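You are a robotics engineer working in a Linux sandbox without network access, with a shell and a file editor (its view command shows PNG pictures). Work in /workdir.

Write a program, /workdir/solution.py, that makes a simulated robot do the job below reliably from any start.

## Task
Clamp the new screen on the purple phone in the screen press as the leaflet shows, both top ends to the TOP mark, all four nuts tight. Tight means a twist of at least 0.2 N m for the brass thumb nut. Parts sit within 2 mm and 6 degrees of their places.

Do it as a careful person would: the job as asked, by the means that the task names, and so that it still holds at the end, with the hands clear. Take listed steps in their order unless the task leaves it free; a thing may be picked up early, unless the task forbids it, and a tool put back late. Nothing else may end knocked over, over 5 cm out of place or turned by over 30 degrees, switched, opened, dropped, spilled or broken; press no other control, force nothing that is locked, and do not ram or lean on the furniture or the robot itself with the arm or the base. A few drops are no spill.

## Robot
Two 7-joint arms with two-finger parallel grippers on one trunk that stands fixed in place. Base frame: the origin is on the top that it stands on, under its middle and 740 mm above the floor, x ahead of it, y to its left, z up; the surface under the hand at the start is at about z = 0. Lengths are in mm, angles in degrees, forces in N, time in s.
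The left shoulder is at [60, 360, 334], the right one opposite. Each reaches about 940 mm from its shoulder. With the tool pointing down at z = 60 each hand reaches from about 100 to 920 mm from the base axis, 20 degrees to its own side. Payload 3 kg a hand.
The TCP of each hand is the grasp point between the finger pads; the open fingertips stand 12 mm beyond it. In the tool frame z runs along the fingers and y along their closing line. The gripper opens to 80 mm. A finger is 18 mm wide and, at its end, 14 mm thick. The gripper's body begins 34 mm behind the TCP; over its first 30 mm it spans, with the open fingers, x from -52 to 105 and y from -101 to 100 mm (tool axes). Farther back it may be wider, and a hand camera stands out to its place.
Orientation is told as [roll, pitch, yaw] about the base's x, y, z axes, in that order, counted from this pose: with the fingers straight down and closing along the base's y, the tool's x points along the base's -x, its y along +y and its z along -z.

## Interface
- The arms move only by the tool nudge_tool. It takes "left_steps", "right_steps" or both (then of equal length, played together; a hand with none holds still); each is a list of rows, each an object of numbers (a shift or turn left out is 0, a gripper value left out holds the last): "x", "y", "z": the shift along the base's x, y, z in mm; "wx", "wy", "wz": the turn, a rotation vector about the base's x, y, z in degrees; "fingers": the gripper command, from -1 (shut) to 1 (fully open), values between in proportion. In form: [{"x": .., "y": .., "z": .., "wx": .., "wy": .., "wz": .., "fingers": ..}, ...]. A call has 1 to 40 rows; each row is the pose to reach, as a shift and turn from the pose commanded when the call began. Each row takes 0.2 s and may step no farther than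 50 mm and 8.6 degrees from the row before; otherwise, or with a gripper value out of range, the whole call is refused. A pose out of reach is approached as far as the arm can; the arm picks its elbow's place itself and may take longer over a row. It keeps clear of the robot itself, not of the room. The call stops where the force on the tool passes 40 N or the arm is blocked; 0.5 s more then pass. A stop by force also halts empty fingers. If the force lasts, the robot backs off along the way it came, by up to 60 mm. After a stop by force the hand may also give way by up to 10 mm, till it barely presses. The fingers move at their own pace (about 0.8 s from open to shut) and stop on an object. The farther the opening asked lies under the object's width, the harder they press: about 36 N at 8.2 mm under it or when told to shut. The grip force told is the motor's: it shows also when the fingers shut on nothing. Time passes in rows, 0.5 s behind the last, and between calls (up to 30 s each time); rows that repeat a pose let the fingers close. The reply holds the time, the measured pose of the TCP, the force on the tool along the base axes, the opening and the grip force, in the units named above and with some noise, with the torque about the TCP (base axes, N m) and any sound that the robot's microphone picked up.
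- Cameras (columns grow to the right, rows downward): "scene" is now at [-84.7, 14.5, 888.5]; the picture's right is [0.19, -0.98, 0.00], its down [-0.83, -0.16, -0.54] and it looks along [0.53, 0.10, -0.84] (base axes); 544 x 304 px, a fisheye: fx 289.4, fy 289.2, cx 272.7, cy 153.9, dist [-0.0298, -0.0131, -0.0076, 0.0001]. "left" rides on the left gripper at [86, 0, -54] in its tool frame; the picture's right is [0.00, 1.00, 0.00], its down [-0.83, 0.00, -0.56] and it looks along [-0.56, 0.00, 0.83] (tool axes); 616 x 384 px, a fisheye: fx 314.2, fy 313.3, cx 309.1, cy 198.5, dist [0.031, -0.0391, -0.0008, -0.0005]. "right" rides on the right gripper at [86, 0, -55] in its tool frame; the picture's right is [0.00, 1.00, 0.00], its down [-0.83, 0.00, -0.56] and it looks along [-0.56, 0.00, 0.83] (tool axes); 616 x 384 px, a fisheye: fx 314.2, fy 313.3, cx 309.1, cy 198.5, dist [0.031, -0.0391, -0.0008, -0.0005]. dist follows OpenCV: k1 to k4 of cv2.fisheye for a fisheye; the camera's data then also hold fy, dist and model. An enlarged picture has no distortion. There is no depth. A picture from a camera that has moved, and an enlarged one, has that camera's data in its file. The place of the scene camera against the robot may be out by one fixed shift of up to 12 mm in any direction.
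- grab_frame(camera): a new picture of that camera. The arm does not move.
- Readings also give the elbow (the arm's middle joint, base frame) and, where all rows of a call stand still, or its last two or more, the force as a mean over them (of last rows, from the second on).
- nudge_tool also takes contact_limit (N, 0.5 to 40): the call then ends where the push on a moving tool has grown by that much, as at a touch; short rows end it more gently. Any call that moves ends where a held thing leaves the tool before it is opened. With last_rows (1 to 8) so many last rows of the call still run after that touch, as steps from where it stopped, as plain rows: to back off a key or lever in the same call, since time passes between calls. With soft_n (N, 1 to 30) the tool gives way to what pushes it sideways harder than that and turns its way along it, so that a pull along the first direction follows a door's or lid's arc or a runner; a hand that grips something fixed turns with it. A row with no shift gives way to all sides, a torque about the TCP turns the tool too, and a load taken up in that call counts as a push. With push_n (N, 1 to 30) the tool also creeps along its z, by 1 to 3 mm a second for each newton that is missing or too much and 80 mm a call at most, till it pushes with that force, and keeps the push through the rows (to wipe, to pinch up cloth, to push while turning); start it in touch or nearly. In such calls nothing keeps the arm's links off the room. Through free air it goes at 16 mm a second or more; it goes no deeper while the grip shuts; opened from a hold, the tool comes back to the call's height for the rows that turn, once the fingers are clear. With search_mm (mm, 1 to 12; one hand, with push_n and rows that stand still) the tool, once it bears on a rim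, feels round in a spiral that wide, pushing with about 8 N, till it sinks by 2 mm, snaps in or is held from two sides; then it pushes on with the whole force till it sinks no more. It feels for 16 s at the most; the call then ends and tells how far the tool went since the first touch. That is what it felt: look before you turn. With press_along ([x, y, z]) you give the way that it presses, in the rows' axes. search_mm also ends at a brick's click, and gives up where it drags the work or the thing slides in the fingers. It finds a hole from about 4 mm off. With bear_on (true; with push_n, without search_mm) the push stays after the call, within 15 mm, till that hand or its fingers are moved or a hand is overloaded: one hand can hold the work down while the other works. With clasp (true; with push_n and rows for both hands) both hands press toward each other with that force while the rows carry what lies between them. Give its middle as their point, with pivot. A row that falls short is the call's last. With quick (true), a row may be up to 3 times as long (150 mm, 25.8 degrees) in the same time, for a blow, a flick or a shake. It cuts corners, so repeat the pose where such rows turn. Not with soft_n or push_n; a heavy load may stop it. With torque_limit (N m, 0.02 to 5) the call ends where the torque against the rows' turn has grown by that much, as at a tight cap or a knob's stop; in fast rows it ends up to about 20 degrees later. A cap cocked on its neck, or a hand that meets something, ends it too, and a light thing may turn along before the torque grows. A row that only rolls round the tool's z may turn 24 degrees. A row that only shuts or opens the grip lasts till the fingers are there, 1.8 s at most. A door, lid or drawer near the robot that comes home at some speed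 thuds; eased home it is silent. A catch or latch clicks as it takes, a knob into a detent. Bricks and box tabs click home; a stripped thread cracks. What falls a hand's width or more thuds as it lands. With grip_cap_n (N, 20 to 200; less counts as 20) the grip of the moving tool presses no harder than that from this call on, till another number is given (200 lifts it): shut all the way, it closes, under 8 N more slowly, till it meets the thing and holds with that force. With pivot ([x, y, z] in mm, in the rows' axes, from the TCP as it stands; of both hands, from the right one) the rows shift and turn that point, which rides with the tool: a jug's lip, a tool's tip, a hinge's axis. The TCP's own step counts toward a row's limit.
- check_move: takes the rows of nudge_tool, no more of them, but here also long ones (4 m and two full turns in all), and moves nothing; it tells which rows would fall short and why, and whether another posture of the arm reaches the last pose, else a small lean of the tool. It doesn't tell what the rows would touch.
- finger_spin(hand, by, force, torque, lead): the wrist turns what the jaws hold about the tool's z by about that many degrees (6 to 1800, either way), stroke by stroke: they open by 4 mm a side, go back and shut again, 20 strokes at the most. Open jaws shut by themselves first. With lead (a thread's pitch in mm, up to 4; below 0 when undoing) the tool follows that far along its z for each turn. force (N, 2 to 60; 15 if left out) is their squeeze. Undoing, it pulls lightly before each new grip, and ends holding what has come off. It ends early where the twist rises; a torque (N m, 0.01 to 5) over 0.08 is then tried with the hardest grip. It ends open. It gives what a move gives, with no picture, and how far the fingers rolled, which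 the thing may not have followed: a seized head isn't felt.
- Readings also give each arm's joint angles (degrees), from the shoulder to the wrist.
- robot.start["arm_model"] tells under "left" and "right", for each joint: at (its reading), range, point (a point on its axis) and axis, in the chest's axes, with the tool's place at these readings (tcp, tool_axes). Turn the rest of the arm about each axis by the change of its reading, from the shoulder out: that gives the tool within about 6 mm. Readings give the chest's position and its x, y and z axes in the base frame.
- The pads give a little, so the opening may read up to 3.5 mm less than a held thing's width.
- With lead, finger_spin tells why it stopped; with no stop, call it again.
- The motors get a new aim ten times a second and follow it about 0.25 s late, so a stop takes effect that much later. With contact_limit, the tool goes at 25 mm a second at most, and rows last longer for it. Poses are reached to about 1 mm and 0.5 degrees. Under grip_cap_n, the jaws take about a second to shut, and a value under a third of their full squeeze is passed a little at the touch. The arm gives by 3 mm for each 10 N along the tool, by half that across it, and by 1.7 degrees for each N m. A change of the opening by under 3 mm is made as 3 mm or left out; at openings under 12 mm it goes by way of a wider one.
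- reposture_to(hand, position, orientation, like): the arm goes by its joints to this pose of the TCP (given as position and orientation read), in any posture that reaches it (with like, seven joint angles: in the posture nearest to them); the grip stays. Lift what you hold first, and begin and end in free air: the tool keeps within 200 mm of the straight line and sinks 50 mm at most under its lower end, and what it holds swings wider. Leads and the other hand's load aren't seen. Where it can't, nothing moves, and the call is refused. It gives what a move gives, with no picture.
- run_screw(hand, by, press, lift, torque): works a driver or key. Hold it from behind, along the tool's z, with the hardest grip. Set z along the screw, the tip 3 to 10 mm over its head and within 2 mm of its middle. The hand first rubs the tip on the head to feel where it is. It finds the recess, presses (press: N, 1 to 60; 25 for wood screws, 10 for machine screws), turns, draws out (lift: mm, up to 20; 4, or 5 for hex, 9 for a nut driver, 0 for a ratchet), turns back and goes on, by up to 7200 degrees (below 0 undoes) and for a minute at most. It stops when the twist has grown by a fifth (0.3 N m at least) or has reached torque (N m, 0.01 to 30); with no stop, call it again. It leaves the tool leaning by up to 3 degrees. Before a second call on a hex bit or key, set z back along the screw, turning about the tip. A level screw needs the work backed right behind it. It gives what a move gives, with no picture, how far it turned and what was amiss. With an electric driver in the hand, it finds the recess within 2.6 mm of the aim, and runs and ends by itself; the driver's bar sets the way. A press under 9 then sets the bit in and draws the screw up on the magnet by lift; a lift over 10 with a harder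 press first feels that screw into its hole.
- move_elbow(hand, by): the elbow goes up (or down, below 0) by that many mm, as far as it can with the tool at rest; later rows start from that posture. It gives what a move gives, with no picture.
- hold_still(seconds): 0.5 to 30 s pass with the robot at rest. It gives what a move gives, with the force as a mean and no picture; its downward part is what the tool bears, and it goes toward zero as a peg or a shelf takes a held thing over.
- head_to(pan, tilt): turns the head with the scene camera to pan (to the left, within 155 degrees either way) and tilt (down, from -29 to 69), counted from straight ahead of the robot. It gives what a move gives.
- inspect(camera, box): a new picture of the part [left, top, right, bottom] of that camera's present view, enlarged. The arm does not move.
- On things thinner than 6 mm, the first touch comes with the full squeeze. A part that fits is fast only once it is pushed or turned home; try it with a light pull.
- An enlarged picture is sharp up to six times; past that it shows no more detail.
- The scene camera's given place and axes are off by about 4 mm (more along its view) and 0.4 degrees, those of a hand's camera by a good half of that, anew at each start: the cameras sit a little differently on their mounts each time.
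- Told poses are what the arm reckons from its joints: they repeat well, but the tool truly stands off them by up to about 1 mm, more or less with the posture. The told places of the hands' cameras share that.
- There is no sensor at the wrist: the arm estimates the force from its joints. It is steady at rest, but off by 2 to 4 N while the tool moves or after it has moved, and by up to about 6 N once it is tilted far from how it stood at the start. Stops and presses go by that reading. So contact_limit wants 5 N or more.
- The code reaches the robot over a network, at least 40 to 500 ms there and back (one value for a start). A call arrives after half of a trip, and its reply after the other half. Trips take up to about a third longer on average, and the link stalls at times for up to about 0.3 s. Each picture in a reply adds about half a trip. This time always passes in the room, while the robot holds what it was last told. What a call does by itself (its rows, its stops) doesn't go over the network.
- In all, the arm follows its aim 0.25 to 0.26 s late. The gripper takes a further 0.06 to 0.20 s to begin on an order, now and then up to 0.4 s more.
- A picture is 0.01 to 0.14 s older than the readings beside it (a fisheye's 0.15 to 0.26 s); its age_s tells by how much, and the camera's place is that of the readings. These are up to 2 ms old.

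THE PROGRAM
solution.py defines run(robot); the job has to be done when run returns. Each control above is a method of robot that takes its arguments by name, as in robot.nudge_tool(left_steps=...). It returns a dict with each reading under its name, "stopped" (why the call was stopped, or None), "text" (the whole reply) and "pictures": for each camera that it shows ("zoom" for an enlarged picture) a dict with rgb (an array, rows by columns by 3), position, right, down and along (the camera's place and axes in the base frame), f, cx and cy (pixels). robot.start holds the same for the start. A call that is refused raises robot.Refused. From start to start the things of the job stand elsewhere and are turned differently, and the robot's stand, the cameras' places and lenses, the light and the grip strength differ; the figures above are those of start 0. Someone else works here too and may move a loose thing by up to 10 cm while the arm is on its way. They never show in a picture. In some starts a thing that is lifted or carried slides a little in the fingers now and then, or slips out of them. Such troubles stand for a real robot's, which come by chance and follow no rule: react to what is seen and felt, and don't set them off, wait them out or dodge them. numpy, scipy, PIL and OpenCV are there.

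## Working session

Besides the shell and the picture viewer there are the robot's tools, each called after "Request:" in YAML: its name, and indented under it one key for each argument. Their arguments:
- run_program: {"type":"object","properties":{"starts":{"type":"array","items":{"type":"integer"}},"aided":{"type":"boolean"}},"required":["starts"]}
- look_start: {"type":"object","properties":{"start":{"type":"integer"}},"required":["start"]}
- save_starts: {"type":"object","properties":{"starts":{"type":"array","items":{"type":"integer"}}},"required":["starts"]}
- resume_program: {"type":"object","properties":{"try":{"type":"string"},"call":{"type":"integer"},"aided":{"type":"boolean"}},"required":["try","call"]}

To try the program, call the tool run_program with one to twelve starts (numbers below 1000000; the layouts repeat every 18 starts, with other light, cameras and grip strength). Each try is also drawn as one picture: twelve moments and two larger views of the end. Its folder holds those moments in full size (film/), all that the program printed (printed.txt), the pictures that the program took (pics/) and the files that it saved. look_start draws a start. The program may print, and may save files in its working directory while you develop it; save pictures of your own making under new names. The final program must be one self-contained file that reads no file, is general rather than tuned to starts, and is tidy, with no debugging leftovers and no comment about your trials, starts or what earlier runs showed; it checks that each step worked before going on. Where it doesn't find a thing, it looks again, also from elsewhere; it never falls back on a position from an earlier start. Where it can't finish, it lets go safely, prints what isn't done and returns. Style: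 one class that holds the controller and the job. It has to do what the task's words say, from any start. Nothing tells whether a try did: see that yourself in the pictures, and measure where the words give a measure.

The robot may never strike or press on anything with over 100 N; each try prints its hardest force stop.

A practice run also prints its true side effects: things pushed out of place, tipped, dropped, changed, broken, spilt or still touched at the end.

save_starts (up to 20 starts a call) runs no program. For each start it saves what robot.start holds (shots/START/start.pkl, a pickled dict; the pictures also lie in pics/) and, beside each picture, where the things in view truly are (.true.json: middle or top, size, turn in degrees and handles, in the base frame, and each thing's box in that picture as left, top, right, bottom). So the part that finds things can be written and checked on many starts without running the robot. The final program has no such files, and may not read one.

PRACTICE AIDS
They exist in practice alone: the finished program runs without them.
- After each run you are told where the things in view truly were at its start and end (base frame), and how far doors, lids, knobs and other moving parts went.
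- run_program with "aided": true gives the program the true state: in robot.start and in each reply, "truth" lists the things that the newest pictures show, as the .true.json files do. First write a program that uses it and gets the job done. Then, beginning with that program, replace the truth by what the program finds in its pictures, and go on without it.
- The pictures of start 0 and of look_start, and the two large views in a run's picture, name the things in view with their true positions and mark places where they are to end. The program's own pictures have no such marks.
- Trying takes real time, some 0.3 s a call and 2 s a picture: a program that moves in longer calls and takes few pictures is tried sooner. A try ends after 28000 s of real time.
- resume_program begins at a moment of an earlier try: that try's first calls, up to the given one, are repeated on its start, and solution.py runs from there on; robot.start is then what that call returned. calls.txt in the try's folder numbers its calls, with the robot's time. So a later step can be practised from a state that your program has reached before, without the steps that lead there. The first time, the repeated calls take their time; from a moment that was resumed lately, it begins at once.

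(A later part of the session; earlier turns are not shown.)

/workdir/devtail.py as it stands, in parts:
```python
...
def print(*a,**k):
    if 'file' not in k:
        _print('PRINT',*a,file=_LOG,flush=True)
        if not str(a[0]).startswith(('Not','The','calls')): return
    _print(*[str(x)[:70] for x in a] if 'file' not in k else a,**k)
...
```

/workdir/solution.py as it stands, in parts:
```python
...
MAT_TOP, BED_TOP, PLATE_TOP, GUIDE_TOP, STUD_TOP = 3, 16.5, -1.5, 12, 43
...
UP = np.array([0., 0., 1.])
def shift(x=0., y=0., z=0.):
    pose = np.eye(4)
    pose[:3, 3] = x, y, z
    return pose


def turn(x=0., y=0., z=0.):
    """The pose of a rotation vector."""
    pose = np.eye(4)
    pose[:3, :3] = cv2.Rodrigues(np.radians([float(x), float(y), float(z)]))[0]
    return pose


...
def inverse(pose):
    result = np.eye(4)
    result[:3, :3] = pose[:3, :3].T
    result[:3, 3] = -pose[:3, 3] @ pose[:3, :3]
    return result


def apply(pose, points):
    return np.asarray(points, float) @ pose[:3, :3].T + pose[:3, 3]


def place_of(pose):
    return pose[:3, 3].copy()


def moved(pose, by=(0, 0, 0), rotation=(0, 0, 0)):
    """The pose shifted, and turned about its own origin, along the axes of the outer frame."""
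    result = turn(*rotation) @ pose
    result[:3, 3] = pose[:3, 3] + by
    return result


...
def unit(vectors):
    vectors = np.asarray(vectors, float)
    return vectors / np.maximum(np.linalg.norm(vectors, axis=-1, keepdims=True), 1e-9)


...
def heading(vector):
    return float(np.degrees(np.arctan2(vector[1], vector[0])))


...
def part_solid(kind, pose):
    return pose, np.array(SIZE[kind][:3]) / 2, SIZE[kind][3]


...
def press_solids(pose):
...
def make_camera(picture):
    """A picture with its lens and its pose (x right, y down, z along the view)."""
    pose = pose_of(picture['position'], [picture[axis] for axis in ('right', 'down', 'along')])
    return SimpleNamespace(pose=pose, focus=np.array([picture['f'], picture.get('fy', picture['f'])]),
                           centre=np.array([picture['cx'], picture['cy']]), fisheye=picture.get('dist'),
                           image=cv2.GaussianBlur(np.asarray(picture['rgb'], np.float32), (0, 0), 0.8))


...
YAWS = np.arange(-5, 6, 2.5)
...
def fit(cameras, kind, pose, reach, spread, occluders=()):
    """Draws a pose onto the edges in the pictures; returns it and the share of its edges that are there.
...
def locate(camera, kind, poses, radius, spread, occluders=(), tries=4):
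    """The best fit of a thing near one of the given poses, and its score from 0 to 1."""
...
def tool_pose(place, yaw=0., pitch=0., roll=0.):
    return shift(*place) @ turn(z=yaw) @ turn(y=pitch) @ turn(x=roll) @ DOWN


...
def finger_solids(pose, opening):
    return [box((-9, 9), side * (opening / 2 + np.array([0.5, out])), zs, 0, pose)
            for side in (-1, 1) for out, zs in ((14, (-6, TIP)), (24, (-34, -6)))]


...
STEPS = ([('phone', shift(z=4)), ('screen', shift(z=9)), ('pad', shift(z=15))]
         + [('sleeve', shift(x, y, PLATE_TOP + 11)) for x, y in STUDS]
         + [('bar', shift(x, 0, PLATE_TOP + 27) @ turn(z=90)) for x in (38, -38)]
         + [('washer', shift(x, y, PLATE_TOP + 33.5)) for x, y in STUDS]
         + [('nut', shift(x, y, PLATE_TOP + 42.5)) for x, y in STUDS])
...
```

View /tmp/pad1070.png

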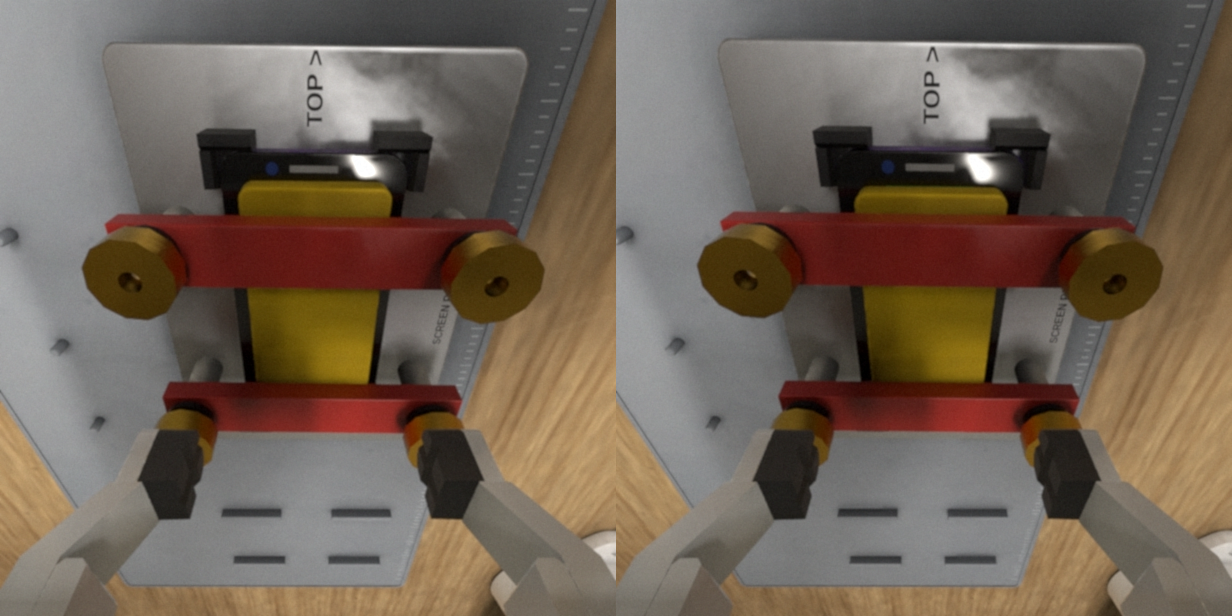

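```bash
cd /workdir && sed -n 17,34p solution.py && sed -n 217,520p solution.py
```

```text
# ---------------------------------------------------------------------------------------- dimensions

# Length, width, height and corner radius.
SIZE = {'phone': (132, 64, 8, 9), 'screen': (132, 64, 2, 9), 'pad': (116, 50, 10, 4), 'bar': (128, 22, 10, 0),
        'sleeve': (14, 14, 22, 7), 'washer': (20, 20, 3, 10), 'nut': (26, 26, 15, 13), 'squeezed pad': (116, 48, 10, 4)}
BORE = {'sleeve': 3.5, 'washer': 3.3, 'nut': 3.3, 'bar': 3.5}
# The middle and the half sizes of the phone's battery, board and chip, and of the screen's label.
MARKINGS = {'phone': [((-11.7, 0), 35, 25), ((43, 0), 14, 25), ((43, -9), 8, 11)], 'screen': [((48, 0), 7, 15)]}
ROUND = ('sleeve', 'washer', 'nut')
NUT_HEAD, NUT_HUB, THREAD_RUN, PITCH, TORQUE = 10, 6.5, 6.3, 1, 0.3
MAT_TOP, BED_TOP, PLATE_TOP, GUIDE_TOP, STUD_TOP = 3, 16.5, -1.5, 12, 43
STUDS = ((38, -52), (-38, 52), (-38, -52), (38, 52))
PEGS, PEG_TOP = [(x, 130) for x in (-90, -30, 30, 90)] + [(x, 115) for x in (150, 202, 254, 306)], 12
# The ribs on which the flat parts are laid out: their places along the part, and their half sizes.
RIBS, RIB_TOP = {'phone': ((-39.5, 39.5), 3.5, 24), 'screen': ((-39.5, 39.5), 3.5, 24), 'washer': ((0,), 4.5, 12.5)}, 10
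LEAFLET_WIDTH, LEAFLET_SLOPE = 420, 57

# -------------------------------------------------------------------------------------------- vision


def make_camera(picture):
    """A picture with its lens and its pose (x right, y down, z along the view)."""
    pose = pose_of(picture['position'], [picture[axis] for axis in ('right', 'down', 'along')])
    return SimpleNamespace(pose=pose, focus=np.array([picture['f'], picture.get('fy', picture['f'])]),
                           centre=np.array([picture['cx'], picture['cy']]), fisheye=picture.get('dist'),
                           image=cv2.GaussianBlur(np.asarray(picture['rgb'], np.float32), (0, 0), 0.8))


def posed(camera, pose):
    return SimpleNamespace(**{**vars(camera), 'pose': pose})


def project(camera, points):
    local = (np.asarray(points, float) - camera.pose[:3, 3]) @ camera.pose[:3, :3]
    if camera.fisheye is None:
        scale = 1 / np.maximum(local[..., 2], 1e-3)
    else:
        radius = np.hypot(local[..., 0], local[..., 1])
        theta = np.arctan2(radius, local[..., 2])
        scale = theta * np.polyval(np.r_[camera.fisheye[::-1], 1], np.minimum(theta, 1.3) ** 2) / np.maximum(radius, 1e-9)
    return local[..., :2] * scale[..., None] * camera.focus + camera.centre


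def in_picture(camera, pixels, margin=2):
    return ((pixels >= margin) & (pixels <= np.array(camera.image.shape[1::-1]) - 1 - margin)).all(-1)


def in_view(camera, place, occluders):
    return in_picture(camera, project(camera, place), 40) and not hidden(place[None], place_of(camera.pose), occluders)[0]


def sample(camera, pixels):
    pixels = pixels.astype(np.float32)
    return cv2.remap(camera.image, pixels[..., 0], pixels[..., 1], cv2.INTER_LINEAR, borderMode=cv2.BORDER_REPLICATE)


def drop_to(eye, points, z):
    """Where the lines of sight through the points meet the height z."""
    return eye + (points - eye) * ((z - eye[2]) / (points[..., 2:] - eye[2]))


def top_view(camera, centre, half, step):
    """The picture laid onto the level plane through centre: rows along x, columns along y."""
    i, j = np.ceil(np.asarray(half) / step * np.ones(2)).astype(int)
    xs, ys = np.meshgrid(np.arange(-i, i + 1) * step, np.arange(-j, j + 1) * step, indexing='ij')
    points = np.stack([xs, ys, np.zeros_like(xs)], -1) + centre
    pixels = project(camera, points)
    blur = 0.35 * step * camera.focus[0] / np.linalg.norm(camera.pose[:3, 3] - centre)
    if blur > 0.8:
        camera = SimpleNamespace(image=cv2.GaussianBlur(camera.image, (0, 0), blur))
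    return sample(camera, pixels), points, in_picture(camera, pixels)


def colour_mask(colour, image):
    red, green, blue = np.moveaxis(image + 3, -1, 0)
    if colour == 'red':
        return (red > 1.6 * green) & (red > 1.55 * blue) & (blue > 0.6 * green)
    if colour == 'yellow':
        return ((blue < 0.46 * green) | (green > 225) & (blue < 0.8 * green)) & (red < 1.75 * green) & (red > 0.9 * green)
    if colour == 'purple':
        return (blue > 1.35 * green) & (red > 1.08 * green)
    if colour == 'green':
        return (green > 1.4 * red) & (green > 1.12 * blue)
    return np.max([red, green, blue], 0) < 1.42 * np.min([red, green, blue], 0)


COLOUR = {'phone': 'purple', 'screen': 'grey', 'pad': 'yellow', 'bar': 'red', 'sleeve': 'grey', 'washer': 'grey',
          'nut': 'yellow', 'squeezed pad': 'yellow'}
SEEN, SURE = 0.5, 0.66  # the least score of a fit that counts, and of one that is acted on
NEAR, FAR = (10, 10, 3, 6, 6, 5), (10, 10, 2, 1, 1, 5)  # how freely a resting part is fitted, from a hand and from the head
YAWS = np.arange(-5, 6, 2.5)


# An edge model has a row for each sample: its point, its tangent, and the normals of the wall and the cap that meet there.
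def line(start, end, count, wall=(0, 0, 0), cap=UP):
    start, end = np.array(start, float), np.array(end, float)
    points = start + (np.arange(count)[:, None] + 0.5) / count * (end - start)
    return np.stack(np.broadcast_arrays(points, unit(end - start), np.array(wall, float), np.array(cap, float)), 1)


def circle(radius, z, count, cap=1, wall=1, x=0., y=0.):
    around = (np.arange(count) + 0.5) * 2 * np.pi / count
    out = np.stack([np.cos(around), np.sin(around), np.zeros(count)], 1)
    return np.stack(np.broadcast_arrays(out * radius + (x, y, z), np.cross(UP, out), out * wall, UP * cap), 1)


def rectangle(half_x, half_y, z, corner, counts, cap=1, middle=(0, 0)):
    x, y = half_x - corner, half_y - corner
    edges = np.concatenate([edge for s in (-1, 1) for edge in (
        line((-x, s * half_y, z), (x, s * half_y, z), counts[0], (0, s, 0), UP * cap),
        line((s * half_x, -y, z), (s * half_x, y, z), counts[1], (s, 0, 0), UP * cap))])
    edges[:, 0, :2] += middle
    return edges


def edge_model(kind):
    """The sharp edges of a thing, and its cylinders (x, y, radius, lower z, upper z)."""
    if kind == 'leaflet':
        half, rise = LEAFLET_WIDTH / 2, 110 * np.array([np.cos(np.radians(LEAFLET_SLOPE)), 0, np.sin(np.radians(LEAFLET_SLOPE))])
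        return np.concatenate([line((0, -half, 0), (0, half, 0), 30)]
                              + [line((0, y, 0), rise + (0, y, 0), 18) for y in (-half, half)]), []
    if kind == 'press':
        edges = [rectangle(59, 26, 0, 2, (20, 10)), rectangle(94.5, 67.4, PLATE_TOP, 8, (16, 12))]
        for x, y in STUDS:
            i, j = np.sign(x), np.sign(y)
            edges += [circle(2, STUD_TOP, 8, x=x, y=y),
                      line((71.3 * i, 36.5 * j, GUIDE_TOP), (71.3 * i, 21.5 * j, GUIDE_TOP), 5, cap=(-i, 0, 0)),
                      line((70.5 * i, 37.2 * j, GUIDE_TOP), (55.5 * i, 37.2 * j, GUIDE_TOP), 5, cap=(0, -j, 0)),
                      line((71.3 * i, 36.5 * j, PLATE_TOP), (71.3 * i, 21.5 * j, PLATE_TOP), 5, cap=(i, 0, 0)),
                      line((70.5 * i, 37.2 * j, PLATE_TOP), (55.5 * i, 37.2 * j, PLATE_TOP), 5, cap=(0, j, 0))]
        return np.concatenate(edges), [(x, y, 2.97, 12, 41) for x, y in STUDS]
    if kind == 'loaded press':  # with its bars on
        (edges, cylinders), bar = edge_model('press'), edge_model('bar')[0] @ turn(z=-90)[:3, :3]
        return np.concatenate([edges] + [bar + np.outer((1, 0, 0, 0), (x, 0, PLATE_TOP + 27)) for x in (-38, 38)]), cylinders
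    length, width, height, corner = SIZE[kind]
    top = height / 2
    if kind in ROUND:
        radius = corner * {'nut': 0.98, 'sleeve': 1.005, 'washer': 0.995}[kind]
        bottom = top - NUT_HEAD if kind == 'nut' else -top
        edges = [circle(radius, top, 36), circle(radius, bottom, 36, -1),
                 circle(BORE[kind], top, 20, 1, 0), circle(BORE[kind], -top, 20, -1, 0)]
        edges += [circle(NUT_HUB, -top, 20, -1, 0)] * (kind == 'nut')
        return np.concatenate(edges), [] if kind == 'washer' else [(0, 0, radius, bottom, top)]
    rim = top - (kind == 'phone')  # the phone's edges are bevelled
    edges = [rectangle(length / 2, width / 2, rim * cap, corner + 1, (20, 8), cap) for cap in (1, -1)]
    edges += [rectangle(x, y, top, 1.5, (int(x / 3), int(y / 1.5)), middle=middle) for middle, x, y in MARKINGS.get(kind, ())]
    if kind == 'bar':
        edges += [circle(BORE[kind], top * cap, 12, cap, 0, x) for cap in (1, -1) for x in (-52, 52)]
    return np.concatenate(edges), []


EDGES = {kind: edge_model(kind) for kind in (*SIZE, 'press', 'loaded press', 'leaflet')}


def visible_edges(kind, pose, eye, occluders=()):
    """Points and tangents, in the thing's frame, of the edges that the eye sees."""
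    edges, cylinders = EDGES[kind]
    local_eye = apply(inverse(pose), eye)
    facing = np.einsum('nkj,nj->nk', edges[:, 2:], unit(local_eye - edges[:, 0]))
    seen = [edges[facing.max(1) > np.where(edges[:, 2].any(1), 0, 0.12)]]
    for x, y, radius, low, high in cylinders:
        toward = (local_eye - (x, y, 0)) * (1, 1, 0)
        if np.linalg.norm(toward) > 0.2 * np.linalg.norm(local_eye):
            lean = radius / np.linalg.norm(toward)
            for side in (-1, 1):
                foot = (x, y, 0) + radius * (lean * unit(toward) + side * np.sqrt(1 - lean ** 2) * np.cross(UP, unit(toward)))
                seen.append(line(foot + UP * low, foot + UP * high, 16 if kind == 'sleeve' else 8))
    seen = np.concatenate(seen)
    seen = seen[~hidden(apply(pose, seen[:, 0]), eye, occluders)]
    return seen[:, 0], seen[:, 1]


def shown_share(camera, kind, pose, occluders):
    """How much of a thing's outline the occluders leave to be seen."""
    eye = place_of(camera.pose)
    return len(visible_edges(kind, pose, eye, occluders)[0]) / len(visible_edges(kind, pose, eye)[0])


def match_edges(camera, pose, points, tangents, reach):
    """For each edge sample the picture's edge across it: pixel, normal and strength (0 where there is none)."""
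    pixels = project(camera, apply(pose, points))
    along = unit(project(camera, apply(pose, points + 0.1 * tangents)) - pixels)
    normals = along[:, ::-1] * (-1, 1)
    offsets = np.arange(-np.ceil(reach) - 1, np.ceil(reach) + 1.1, 0.5)
    across = pixels[:, None] + offsets[:, None] * normals[:, None]
    profile = np.mean([sample(camera, across + k * along[:, None]) for k in (-2, -1, 0, 1, 2)], 0)
    contrast = np.linalg.norm(profile[:, 4:] - profile[:, :-4], axis=2) / np.sqrt(profile[:, 2:-2].mean(2) + 10)
    before, here, after = contrast[:, :-2], contrast[:, 1:-1], contrast[:, 2:]
    nearness = np.exp(-(offsets[3:-3] / reach) ** 2 * 1.5)
    merit = np.where((here >= before) & (here > after) & (here > 0.35), here / (here + 1.2) * nearness, 0)
    rows, best = np.arange(len(points)), merit.argmax(1)
    before, here, after = before[rows, best], here[rows, best], after[rows, best]
    offset = offsets[best + 3] + 0.25 * (before - after) / np.minimum(before - 2 * here + after, -1e-6)
    strength = np.where((merit[rows, best] > 0) & in_picture(camera, pixels, 4), np.minimum(here / 1.0, 1), 0)
    return pixels + normals * np.clip(offset, -reach, reach)[:, None], normals, strength


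def fit(cameras, kind, pose, reach, spread, occluders=()):
    """Draws a pose onto the edges in the pictures; returns it and the share of its edges that are there.

    reach is how far off the edges may be, spread how far the pose may be: along and about x, y and z.
    """
    start, stiffness = pose, 1 / np.asarray(spread, float) ** 2
    scales = [camera.focus[0] / np.linalg.norm(place_of(camera.pose) - place_of(pose)) for camera in cameras]
    score = 0
    for share in (1, 0.7, 0.5, 0.3, 0.15, 0):
        if share in (1, 0.5, 0.15):
            models = [visible_edges(kind, pose, place_of(camera.pose), occluders) for camera in cameras]
        found = [(camera, points, max(2.5, share * reach * scale), *match_edges(camera, pose, points, tangents, max(2.5, share * reach * scale)))
                 for camera, scale, (points, tangents) in zip(cameras, scales, models) if len(points)]
        if not found:
            return start, 0

        def errors(trial):
            return np.concatenate([((project(c, apply(trial, p)) - q) * n).sum(1) for c, p, _, q, n, _ in found])

        strength = np.concatenate([f[5] for f in found])
        tolerance = np.concatenate([np.full(len(f[1]), f[2] / 3) for f in found])
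        for _ in range(3):
            error = errors(pose)
            slope = np.stack([errors(moved(pose, d[:3], d[3:])) - error for d in np.eye(6) * 0.01], 1) / 0.01
            weight = strength / (1 + (error / tolerance) ** 2) / (2 * tolerance) ** 2
            drift = np.r_[place_of(pose) - place_of(start), rotation_between(start, pose)]
            step = -np.linalg.solve(slope.T @ (slope * weight[:, None]) + np.diag(stiffness),
                                    slope.T @ (weight * error) + stiffness * drift)
            pose = moved(pose, step[:3], step[3:])
        framed = np.concatenate([in_picture(f[0], f[3], 4) for f in found])
        slack = np.concatenate([np.full(len(f[1]), max(1.0, 0.3 * scale)) for f, scale in zip(found, scales)])
        score = (strength * np.exp(-0.5 * (errors(pose) / slack) ** 2)).sum() / max(framed.sum(), 0.6 * len(framed), 25)
    return pose, float(score)


def slide_templates(camera, kind, poses, radius, step, occluders=()):
    """Slides each pose level through the picture, by up to radius; returns (merit, best place), the best first."""
    eye = place_of(camera.pose)
    centre = np.mean([place_of(pose) for pose in poses], 0)
    templates = []
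    for pose in poses:
        points, tangents = visible_edges(kind, pose, eye, occluders)
        flat = drop_to(eye, apply(pose, points), centre[2])
        along = drop_to(eye, apply(pose, points + 0.1 * tangents), centre[2]) - flat
        bins = np.round(np.arctan2(along[:, 0], -along[:, 1]) / np.pi * 8).astype(int) % 8
        templates.append((np.round((flat - centre)[:, :2] / step).astype(int), bins))
    slide = int(np.ceil(radius / step))
    half = min(max(np.abs(cells).max(initial=0) for cells, _ in templates), 300) + slide + 1
    image, _, valid = top_view(camera, centre, half * step, step)
    middle = image.shape[0] // 2
    image = np.sqrt(image + 10)
    by_x, by_y = cv2.Sobel(image, -1, 0, 1), cv2.Sobel(image, -1, 1, 0)
    total = np.sqrt((by_x ** 2 + by_y ** 2).sum(2)) + 1e-6
    response = []
    for direction in np.arange(8) * np.pi / 8:
        part = np.linalg.norm(by_x * np.cos(direction) + by_y * np.sin(direction), axis=2)
        edge = (part / total) ** 8 * total ** 2 / (total ** 2 + 2.5 ** 2) * valid
        response.append(cv2.GaussianBlur(cv2.dilate(edge.astype(np.float32), np.ones((3, 3))), (0, 0), 0.7))
    results = []
    for pose, (cells, bins) in zip(poses, templates):
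        merit = np.zeros((2 * slide + 1,) * 2, np.float32)
        for (i, j), k in zip(cells + middle, bins):
            if slide <= min(i, j) and max(i, j) + slide < image.shape[0]:
                merit += response[k][i - slide:i + slide + 1, j - slide:j + slide + 1]
        best = np.array(np.unravel_index(merit.argmax(), merit.shape)) - slide
        results.append((merit.max() / max(len(cells), 25), shift(*best * step * (eye[2] - pose[2, 3]) / (eye[2] - centre[2])) @ pose))
    return sorted(results, key=lambda result: -result[0])


def colour_share(camera, kind, pose, occluders=()):
    """How much of a part's upper side has the part's colours."""
    def share(colour, points, otherwise=0):
        points = apply(pose, list(points))
        pixels = project(camera, points)
        seen = in_picture(camera, pixels) & ~hidden(points, eye, occluders)
        return colour_mask(colour, sample(camera, pixels[None])[0])[seen].mean() if seen.any() else otherwise

    half, eye = np.array(SIZE[kind][:3]) / 2, place_of(camera.pose)
    ring = circle(1, 0, 24)[:, 0]
    if kind in ROUND:
        return share(COLOUR[kind], half * (0.75 * ring + UP * np.sign(apply(inverse(pose), eye)[2]) * (0.3 if kind == 'nut' else 0.6)))
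    if kind == 'phone':
        return min(1, 2 * share('purple', itertools.product((-56, -53, 53, 56), np.linspace(-20, 20, 6), [3])))
    if kind == 'screen':
        label = share('green', itertools.product((43, 48, 53), np.linspace(-13, 13, 7), [1]), 1)
        return min(1, 4 * label) * share('grey', itertools.product((-61, -58, 58, 61), np.linspace(-20, 20, 6), [0]))
    return share(COLOUR[kind], half * (ring * (0.7, 0.5, 0) + UP * 0.5 * np.sign(pose[2, 2])))


def stands_out(camera, kind, pose):
    """The share of its outline at which a sleeve is lighter, or a washer darker, than what lies round it."""
    pixels = project(camera, apply(pose, EDGES[kind][0][:, 0]))
    hull = cv2.convexHull(pixels.astype(np.float32))[:, 0]
    along = np.r_[0, np.cumsum(np.linalg.norm(np.roll(hull, -1, 0) - hull, axis=1))]
    outline = np.stack([np.interp(np.linspace(0, along[-1], 32, False), along, np.r_[c, c[0]]) for c in hull.T], 1)
    outward = (np.roll(outline, -1, 0) - np.roll(outline, 1, 0))[:, ::-1] * (0.7, -0.7)
    within, without = sample(camera, np.array([0.7 * outline + 0.3 * outline.mean(0), outline + outward]))
    if kind == 'washer':
        return np.mean(within.sum(1) < 0.65 * without.sum(1))
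    return np.mean((within[:, 2] > 1.1 * without[:, 2]) | (within[:, 0] > 1.15 * without[:, 0]))


def locate(camera, kind, poses, radius, spread, occluders=(), tries=4):
    """The best fit of a thing near one of the given poses, and its score from 0 to 1."""
    pixel = np.linalg.norm(place_of(camera.pose) - place_of(poses[0])) / camera.focus[0]
    step = max(0.6 if kind in ROUND else 1.0, 0.8 * pixel) * (2 if kind == 'leaflet' else 1)
    best = poses[0], 0
    for _, pose in slide_templates(camera, kind, poses, radius, step, occluders)[:tries]:
        pose, score = fit([camera], kind, top_end_first(camera, kind, pose), 2.5 * step, spread, occluders)
        if kind in COLOUR:
            score *= min(1, 0.3 + colour_share(camera, kind, pose, occluders))
        if kind in COLOUR and kind not in BORE:  # it cannot stand in something else
            score *= np.interp(clearance([pose], part_balls(kind, np.eye(4)), occluders), (-8, -2.5), (0.6, 1))
        if kind in ROUND and abs(pose[2, 2]) < 0.8:  # on its side it has few marks to be known by
            doubt = abs(unit(place_of(camera.pose - pose)) @ pose[:3, 2]) / 0.22 if kind == 'washer' else (score / 0.85) ** 2
            score *= min(1, doubt) * (1 if kind == 'nut' else min(1, 1.3 * stands_out(camera, kind, pose)))
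        if score > best[1]:
            best = pose, score
        if score > 0.92:
            break
    return best


def resting_poses(kind, eye, place, floors, yaws=()):
```

```bash
cd /workdir && sed -n 1584,1617p solution.py && grep -n "def things" -A12 solution.py && grep -h PAD runs/034_start*/log.txt | cut -c1-200; ls runs/034_start*/ | head -12
cat > padtest.py <<'E'
import glob,json,sys,numpy as np,cv2
from PIL import Image
import importlib, solution as S
def load(p):
    d=json.load(open(p[:-4]+'.json')); d['rgb']=np.array(Image.open(p).convert('RGB')); return S.make_camera(d)
def cases():
    for run in sorted(glob.glob('runs/03[45]_start*')):
        ps=sorted(glob.glob(run+'/pics/*_zoom.png'),key=lambda p:int(p.split('/')[-1].split('_')[0]))
        for p in ps[-5:]:
            d=json.load(open(p[:-4]+'.json'))
            if abs(d['position'][2]-154)<4 and abs(d['along'][2]+0.828)<0.02 and abs(d['along'][0])<0.05 and d['f']<420: yield p
if __name__=='__main__':
    for p in cases(): d=json.load(open(p[:-4]+'.json')); print(p,d['position'],d['f'],d['along'])
E
python padtest.py
```

```text
        self.grasp = inverse(pose) @ DOWN

    def look_ahead(self):
        """A picture of what lies at the fingers and before them."""
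        return self.zoom(self.hand, apply(self.tool(), (0, 0, 25)), 110)

    def sight_press(self, camera, reach=30):
        """The press, as this picture shows it; where it has moved, the records follow."""
        known, hiding = self.press_seen_by[self.hand], finger_solids(self.tool(), self.opening())
        hiding += [part_solid(part.kind, self.tool() @ inverse(self.grasp) if part is self.held else part.pose)
                   for part in self.parts if not part.seated]
        for model in ['press'] + ['loaded press'] * (not self.wanted('bar')):
            press, score = fit([camera], model, known, 2.5, (1.5, 1.5, 1, .2, .2, .4), hiding + self.seated_solids())
            if score > 0.6:
                break
        else:
            poses = [moved(known, rotation=UP * yaw) for yaw in np.arange(-10, 11) * reach / 30]
            found, _ = locate(camera, model, poses, reach, (5, 5, 1, .2, .2, 2), hiding)
            loads = [(found @ inverse(known) @ pose, *shape) for pose, *shape in self.seated_solids()]
            found, better = fit([camera], model, found, 2, (2, 2, 1, .2, .2, 1), hiding + loads)
            if better > score + min(0.02 * np.linalg.norm(place_of(found - press)), 0.15):  # the farther off, the clearer it must be
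                press, score = found, better
        if score < 0.4:
            self.press_lost = True
            raise RuntimeError('the press is not where it was')
        self.press_lost = False
        change = moved(levelled(press), UP * (known - press)[2, 3]) @ inverse(known)
        if np.abs(change @ known @ shift(52, 38) - known @ shift(52, 38))[:2, 3].max() > 1.5 or np.abs(press - known)[:2, 3].max() > 1.5:
            self.press = change @ self.press
            self.press_seen_by = {hand: change @ pose for hand, pose in self.press_seen_by.items()}
            for part in self.parts:
                part.pose = change @ part.pose if part.seated else part.pose
        return press

937:    def things(self, without=None):
938-        """The solids that stand on the table, apart from the robot."""
939-        solids = [] if self.leaflet is None else [leaflet_solid(self.leaflet)]
940-        if self.press is not None:
941-            solids += press_solids(self.press)
942-        return solids + [part_solid(part.kind, part.pose) for part in self.parts if part is not without and part is not self.held]
943-
944-    def obstacles(self, without=None):
945-        solids = self.things(without) + self.ribs + self.snags + ROBOT_FEET + ROBOT_UPRIGHTS + [TABLE_TOP]
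946-        return solids if self.mat is None else solids + [mat_solid(self.mat), *peg_solids(self.mat)]
947-
948-    def seated_solids(self, but_colour=None):
949-        return [part_solid(part.kind, part.pose) for part in self.parts if part.seated and COLOUR[part.kind] != but_colour]
PRINT-ish PADOFF [2.75 2.16] 1.5229625686022015
PRINT-ish PAD 0.94 d[ 2.22 -2.33 -0.06] r[ 0.04 -0.    1.66]
PRINT-ish PAD 0.93 d[ 1.02  0.07 -0.15] r[ 0.06  0.   -0.1 ]
PRINT-ish PADOFF [-1.11  2.24] -2.623970503477336
PRINT-ish PAD 0.95 d[2.41 0.93 0.07] r[-0.03 -0.   -2.47]
PRINT-ish PAD 0.96 d[0.05 0.64 0.04] r[-0.05  0.   -0.03]
PRINT-ish PADOFF [0.12 2.  ] -2.2510461083516304
PRINT-ish PAD 0.96 d[ 2.36 -0.43 -0.07] r[ 0.04 -0.   -2.05]
PRINT-ish PAD 0.95 d[-0.34  0.64  0.01] r[ 0.05  0.   -0.11]
PRINT-ish PADOFF [-0.09  2.  ] -1.0984920675938923
PRINT-ish PAD 0.92 d[2.3  0.49 0.06] r[ 0.04 -0.01 -1.01]
PRINT-ish PAD 0.92 d[ 0.78 -0.55  0.03] r[ 0.06 -0.01  0.18]
PRINT-ish PADOFF [-2.92  1.94] 1.2344584512061267
PRINT-ish PADOFF [-2.31  0.95] 0.26682471289453247
PRINT-ish PAD 0.97 d[ 1.28  2.34 -0.01] r[-0.05  0.    0.09]
PRINT-ish PAD 0.97 d[0.5  0.37 0.02] r[-0.04  0.    0.21]
PRINT-ish PADOFF [ 3.04 -1.74] -1.7163652484612388
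PRINT-ish PAD 0.89 d[-1.52 -2.74  0.03] r[ 0.07  0.   -1.6 ]
PRINT-ish PAD 0.90 d[ 0.05 -0.22  0.04] r[ 0.08  0.01 -0.27]
PRINT-ish PADOFF [ 1.62 -1.17] -1.831497244011175
PRINT-ish PAD 0.93 d[-0.53 -1.53  0.06] r[-0.04  0.   -1.79]
PRINT-ish PAD 0.95 d[-0.14 -0.02  0.02] r[-0.05 -0.   -0.32]
PRINT-ish PADOFF [-2.47  0.39] -0.9764442658005157
PRINT-ish PAD 0.97 d[0.83 2.84 0.01] r[-0.05  0.   -0.96]
PRINT-ish PAD 0.96 d[-0.78  0.18  0.04] r[-0.02  0.    0.17]
runs/034_start721/:
calls.txt
film
film.png
log.txt
pics
printed.txt
solution.py
state_0.pkl
state_104.pkl
state_120.pkl
state_131.pkl
runs/034_start721/pics/147_zoom.png [263.5, 20.1, 154.8] 366.6 [-0.0006, -0.5621, -0.827]
runs/034_start721/pics/156_zoom.png [263.6, 20.1, 154.5] 366.6 [-0.0003, -0.5603, -0.8283]
runs/034_start762/pics/178_zoom.png [313.1, -101.8, 154.7] 366.6 [0.0001, 0.5609, -0.8279]
runs/034_start762/pics/187_zoom.png [313.5, -102.0, 154.2] 366.6 [0.0006, 0.5608, -0.8279]
runs/034_start850/pics/134_zoom.png [262.4, 122.5, 154.0] 366.6 [0.0049, -0.5619, -0.8272]
runs/034_start850/pics/143_zoom.png [262.6, 122.4, 154.7] 366.6 [-0.004, -0.5621, -0.8271]
runs/034_start851/pics/133_zoom.png [263.9, 122.0, 154.1] 366.4 [0.0021, -0.5618, -0.8274]
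runs/034_start851/pics/142_zoom.png [264.2, 121.6, 154.7] 366.4 [0.0021, -0.5611, -0.8278]
runs/034_start852/pics/191_zoom.png [312.9, -101.4, 154.9] 366.6 [-0.0003, 0.5606, -0.8282]
runs/034_start852/pics/200_zoom.png [314.0, -101.0, 154.8] 366.6 [-0.006, 0.5616, -0.8274]
runs/034_start853/pics/129_zoom.png [313.1, 21.9, 154.5] 366.6 [0.002, -0.565, -0.8251]
runs/034_start853/pics/138_zoom.png [314.6, 21.6, 154.1] 366.6 [-0.0022, -0.5587, -0.8293]
runs/034_start854/pics/112_zoom.png [313.9, -50.2, 155.3] 366.6 [0.0008, 0.5597, -0.8287]
runs/034_start854/pics/122_zoom.png [313.6, -50.4, 154.7] 366.6 [-0.0012, 0.563, -0.8265]
runs/034_start855/pics/113_zoom.png [313.2, -151.8, 155.0] 366.6 [-0.004, 0.5595, -0.8288]
runs/034_start855/pics/123_zoom.png [313.1, -151.8, 154.6] 366.6 [-0.0023, 0.5605, -0.8281]
runs/035_start1012/pics/696_zoom.png [261.0, -47.9, 154.5] 366.6 [0.0124, 0.5645, -0.8253]
runs/035_start1032/pics/674_zoom.png [306.9, 74.6, 153.7] 366.6 [-0.0183, -0.5657, -0.8244]
runs/035_start1051/pics/617_zoom.png [313.9, 19.4, 154.1] 366.6 [0.0006, -0.5624, -0.8269]
runs/035_start1070/pics/574_zoom.png [311.9, -50.4, 154.4] 366.6 [0.0019, 0.5616, -0.8275]
runs/035_start1070/pics/582_zoom.png [312.1, -49.5, 154.2] 366.6 [0.0016, 0.5613, -0.8276]
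runs/035_start1092/pics/704_zoom.png [260.2, -50.3, 155.0] 366.6 [0.0016, 0.5614, -0.8275]
runs/035_start1115/pics/621_zoom.png [260.1, -49.0, 155.2] 366.6 [0.0025, 0.5622, -0.827]
runs/035_start1130/pics/650_zoom.png [264.0, -48.2, 154.6] 366.6 [-0.002, 0.5631, -0.8264]
runs/035_start1139/pics/776_zoom.png [264.9, -50.0, 154.6] 366.6 [0.0001, 0.5628, -0.8266]
runs/035_start1162/pics/624_zoom.png [310.6, 72.2, 154.3] 366.6 [-0.0041, -0.5619, -0.8271]
runs/035_start1181/pics/639_zoom.png [263.1, -50.4, 154.3] 366.6 [-0.0062, 0.5621, -0.8271]
runs/035_start1190/pics/638_zoom.png [261.4, -48.9, 154.0] 366.6 [0.0049, 0.5598, -0.8286]
runs/035_start1221/pics/580_zoom.png [313.9, 69.6, 153.8] 366.6 [0.0015, -0.5646, -0.8254]
```

```bash
cd /workdir && sed -n 822,829p solution.py && sed -n 683,690p solution.py && cat > padtest2.py <<'E'
from padtest import *
from solution import *
from types import SimpleNamespace
import pickle
from multiprocessing import Pool
def prep(p):
    cam=load(p); eye=place_of(cam.pose); d=unit(cam.pose[:3,2]*(1,1,0))
    tool=cam.pose.copy()
    c=eye+86*d
    guess=shift(c[0],c[1],BED_TOP)@turn(z=-90)
    toolp=tool_pose((c[0],c[1],eye[2]-54), heading(d)+180 if False else heading(d))
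    if (apply(toolp,(86,0,-54))-eye)[:2].__abs__().max()>10: toolp=tool_pose((c[0],c[1],eye[2]-54), heading(d)+180)
    fing=finger_solids(toolp,64)
    press,sc=locate(cam,'loaded press',[moved(guess,rotation=UP*y) for y in np.arange(-4,5)],8,(5,5,1,.2,.2,2),fing)
    for _ in range(2):
        loads=[part_solid(k,press@s) for k,s in STEPS]
        press,sc=fit([cam],'press',press,2.5,(1.5,1.5,1,.2,.2,.4),fing+loads)
    seat=[s for k,s in STEPS if k=='pad'][0]
    hiding=fing+press_solids(press)+[part_solid(k,press@s) for k,s in STEPS if k!='pad']
    return p,press@seat,hiding,sc
if __name__=='__main__':
    R=Pool(8).map(prep,list(cases())); pickle.dump(R,open('/tmp/pads.pkl','wb'))
    for p,target,hiding,sc in R:
        cam=load(p); out=[]
        pose,score=locate(cam,'pad',[target@turn(z=y) for y in YAWS],8,(3,3,.3,.2,.2,2),hiding)
        e=inverse(target)@pose; out.append('%.2f %s |'%(score,e[:2,3].round(1)))
        for dx in (-4,-2,0,2,4):
            pose2,score=fit([cam],'pad',target@shift(dx,e[1,3])@turn(z=heading(e[:3,0])),2.5,(3,3,.3,.2,.2,2),hiding)
            out.append('%.2f %5.1f'%(score,(inverse(target)@pose2)[0,3]))
        print(p[5:-9],'press %.2f'%sc,' '.join(out))
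E
time python padtest2.py
```

```text
# The steps of the leaflet: each part, and the seat of its middle in the press's frame.
STEPS = ([('phone', shift(z=4)), ('screen', shift(z=9)), ('pad', shift(z=15))]
         + [('sleeve', shift(x, y, PLATE_TOP + 11)) for x, y in STUDS]
         + [('bar', shift(x, 0, PLATE_TOP + 27) @ turn(z=90)) for x in (38, -38)]
         + [('washer', shift(x, y, PLATE_TOP + 33.5)) for x, y in STUDS]
         + [('nut', shift(x, y, PLATE_TOP + 42.5)) for x, y in STUDS])
# How high over a part's underside the fingertips may end, the best first.
def hand_eye(cameras, presses, occluders):
    """The error of a hand camera's mount, and the press's pose, from its fits in pictures from several sides."""
    start = levelled(presses[0])
    start[:3, 3] = *np.mean([press[:2, 3] for press in presses], 0), BED_TOP
    # The unknowns: the mount's error, the press's shift and turn, and the arm's own small error at each picture.
    spread = np.r_[3, 3, 3, .25, .25, .25, 20, 20, 5, np.tile([.15, .15, .15, .03, .03, .03], len(cameras))]

    def unpack(x):
034_start721/pics/147 press 0.93 0.94 [2.7 2.3] | 0.59  -4.2 0.63  -2.2 0.76   0.4 0.94   2.7 0.94   2.7
034_start721/pics/156 press 0.92 0.94 [0.1 1.1] | 0.66  -3.7 0.85  -2.0 0.94   0.1 0.73   2.4 0.73   2.4
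034_start762/pics/178 press 0.89 0.96 [-0.8  2.5] | 0.69  -2.9 0.96  -0.9 0.96  -0.8 0.83   1.0 0.71   4.3
034_start762/pics/187 press 0.88 0.98 [-0.6  0.1] | 0.77  -2.6 0.77  -2.6 0.98  -0.6 0.82   1.4 0.72   4.4
034_start850/pics/134 press 0.93 0.94 [0.5 2.5] | 0.65  -3.5 0.82  -1.8 0.94   0.5 0.69   2.9 0.69   3.0
034_start850/pics/143 press 0.93 0.95 [-0.6 -0.3] | 0.87  -2.8 0.87  -2.7 0.95  -0.6 0.73   1.9 0.47   3.5
034_start851/pics/133 press 0.90 0.94 [-0.6  2.4] | 0.69  -3.8 0.84  -2.4 0.94  -0.6 0.73   1.4 0.46   3.8
034_start851/pics/142 press 0.92 0.92 [1.  0.7] | 0.58  -3.9 0.80  -0.8 0.80  -0.8 0.92   1.0 0.61   3.1
034_start852/pics/191 press 0.90 0.98 [-2.3  1.2] | 0.98  -2.3 0.98  -2.3 0.88  -0.2 0.76   1.7 0.64   4.0
034_start852/pics/200 press 0.88 0.96 [-0.3  0.5] | 0.77  -2.4 0.77  -2.4 0.96  -0.3 0.84   1.7 0.72   4.1
034_start853/pics/129 press 0.81 0.89 [ 2.3 -1.3] | 0.56  -3.6 0.65  -1.6 0.73   0.0 0.88   2.3 0.58   4.8
034_start853/pics/138 press 0.85 0.90 [0.6 0.1] | 0.62  -3.0 0.73  -1.6 0.90   0.6 0.74   2.9 0.74   2.9
034_start854/pics/112 press 0.88 0.92 [ 1.7 -0.5] | 0.46  -3.9 0.77  -0.5 0.77  -0.5 0.92   1.7 0.78   4.3
034_start854/pics/122 press 0.92 0.95 [ 0.1 -0.2] | 0.58  -3.3 0.77  -2.2 0.95   0.1 0.84   2.1 0.83   3.9
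034_start855/pics/113 press 0.97 0.97 [-2.8  0.9] | 0.97  -2.8 0.97  -2.8 0.88  -0.6 0.81   1.4 0.74   3.9
034_start855/pics/123 press 0.97 0.95 [-0.1 -0.7] | 0.77  -2.3 0.77  -2.3 0.95  -0.1 0.96   2.0 0.77   4.3
035_start1012/pics/696 press 0.84 0.92 [0.3 0.5] | 0.77  -3.0 0.76  -1.8 0.92   0.3 0.81   2.2 0.72   3.9
035_start1032/pics/674 press 0.92 0.94 [0.3 0.6] | 0.74  -3.6 0.82  -1.9 0.94   0.3 0.76   2.7 0.81   3.8
035_start1051/pics/617 press 0.45 0.71 [-2.6 -1.5] | 0.58  -4.6 0.70  -2.6 0.51  -0.4 0.49   0.9 0.45   4.4
035_start1070/pics/574 press 0.61 0.90 [-0.3 -0.4] | 0.76  -3.6 0.84  -2.4 0.87  -0.3 0.67   2.0 0.63   4.6
035_start1070/pics/582 press 0.65 0.76 [-4.5 -0.1] | 0.77  -4.6 0.71  -2.4 0.73  -0.2 0.63   2.1 0.64   5.0
035_start1092/pics/704 press 0.89 0.91 [0.5 0.2] | 0.76  -3.0 0.76  -1.8 0.91   0.5 0.80   2.3 0.79   3.9
035_start1115/pics/621 press 0.58 0.88 [ 0.4 -3. ] | 0.75  -2.8 0.70  -1.7 0.90   0.4 0.83   2.3 0.72   4.4
035_start1130/pics/650 press 0.87 0.94 [-0.5  0.4] | 0.78  -4.0 0.78  -1.3 0.94  -0.5 0.91   1.7 0.78   3.9
035_start1139/pics/776 press 0.47 0.64 [-4.4 -1.3] | 0.64  -4.4 0.63  -2.2 0.54   0.2 0.43   2.4 0.51   3.9
035_start1162/pics/624 press 0.88 0.95 [ 0.  -0.1] | 0.75  -4.1 0.80  -2.3 0.95   0.0 0.80   2.7 0.81   2.8
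035_start1181/pics/639 press 0.47 0.69 [-3.4  4.8] | 0.69  -3.4 0.56  -1.1 0.46   1.1 0.54   1.9 0.63   4.1
035_start1190/pics/638 press 0.79 0.88 [-1.9  0.1] | 0.72  -2.8 0.89  -1.9 0.84  -0.0 0.66   2.5 0.66   4.3
035_start1221/pics/580 press 0.84 0.81 [-0.5  0.2] | 0.61  -3.9 0.73  -2.4 0.81  -0.5 0.63   1.2 0.60   3.6
real	0m8.518s
user	0m13.161s
sys	0m0.249s
```

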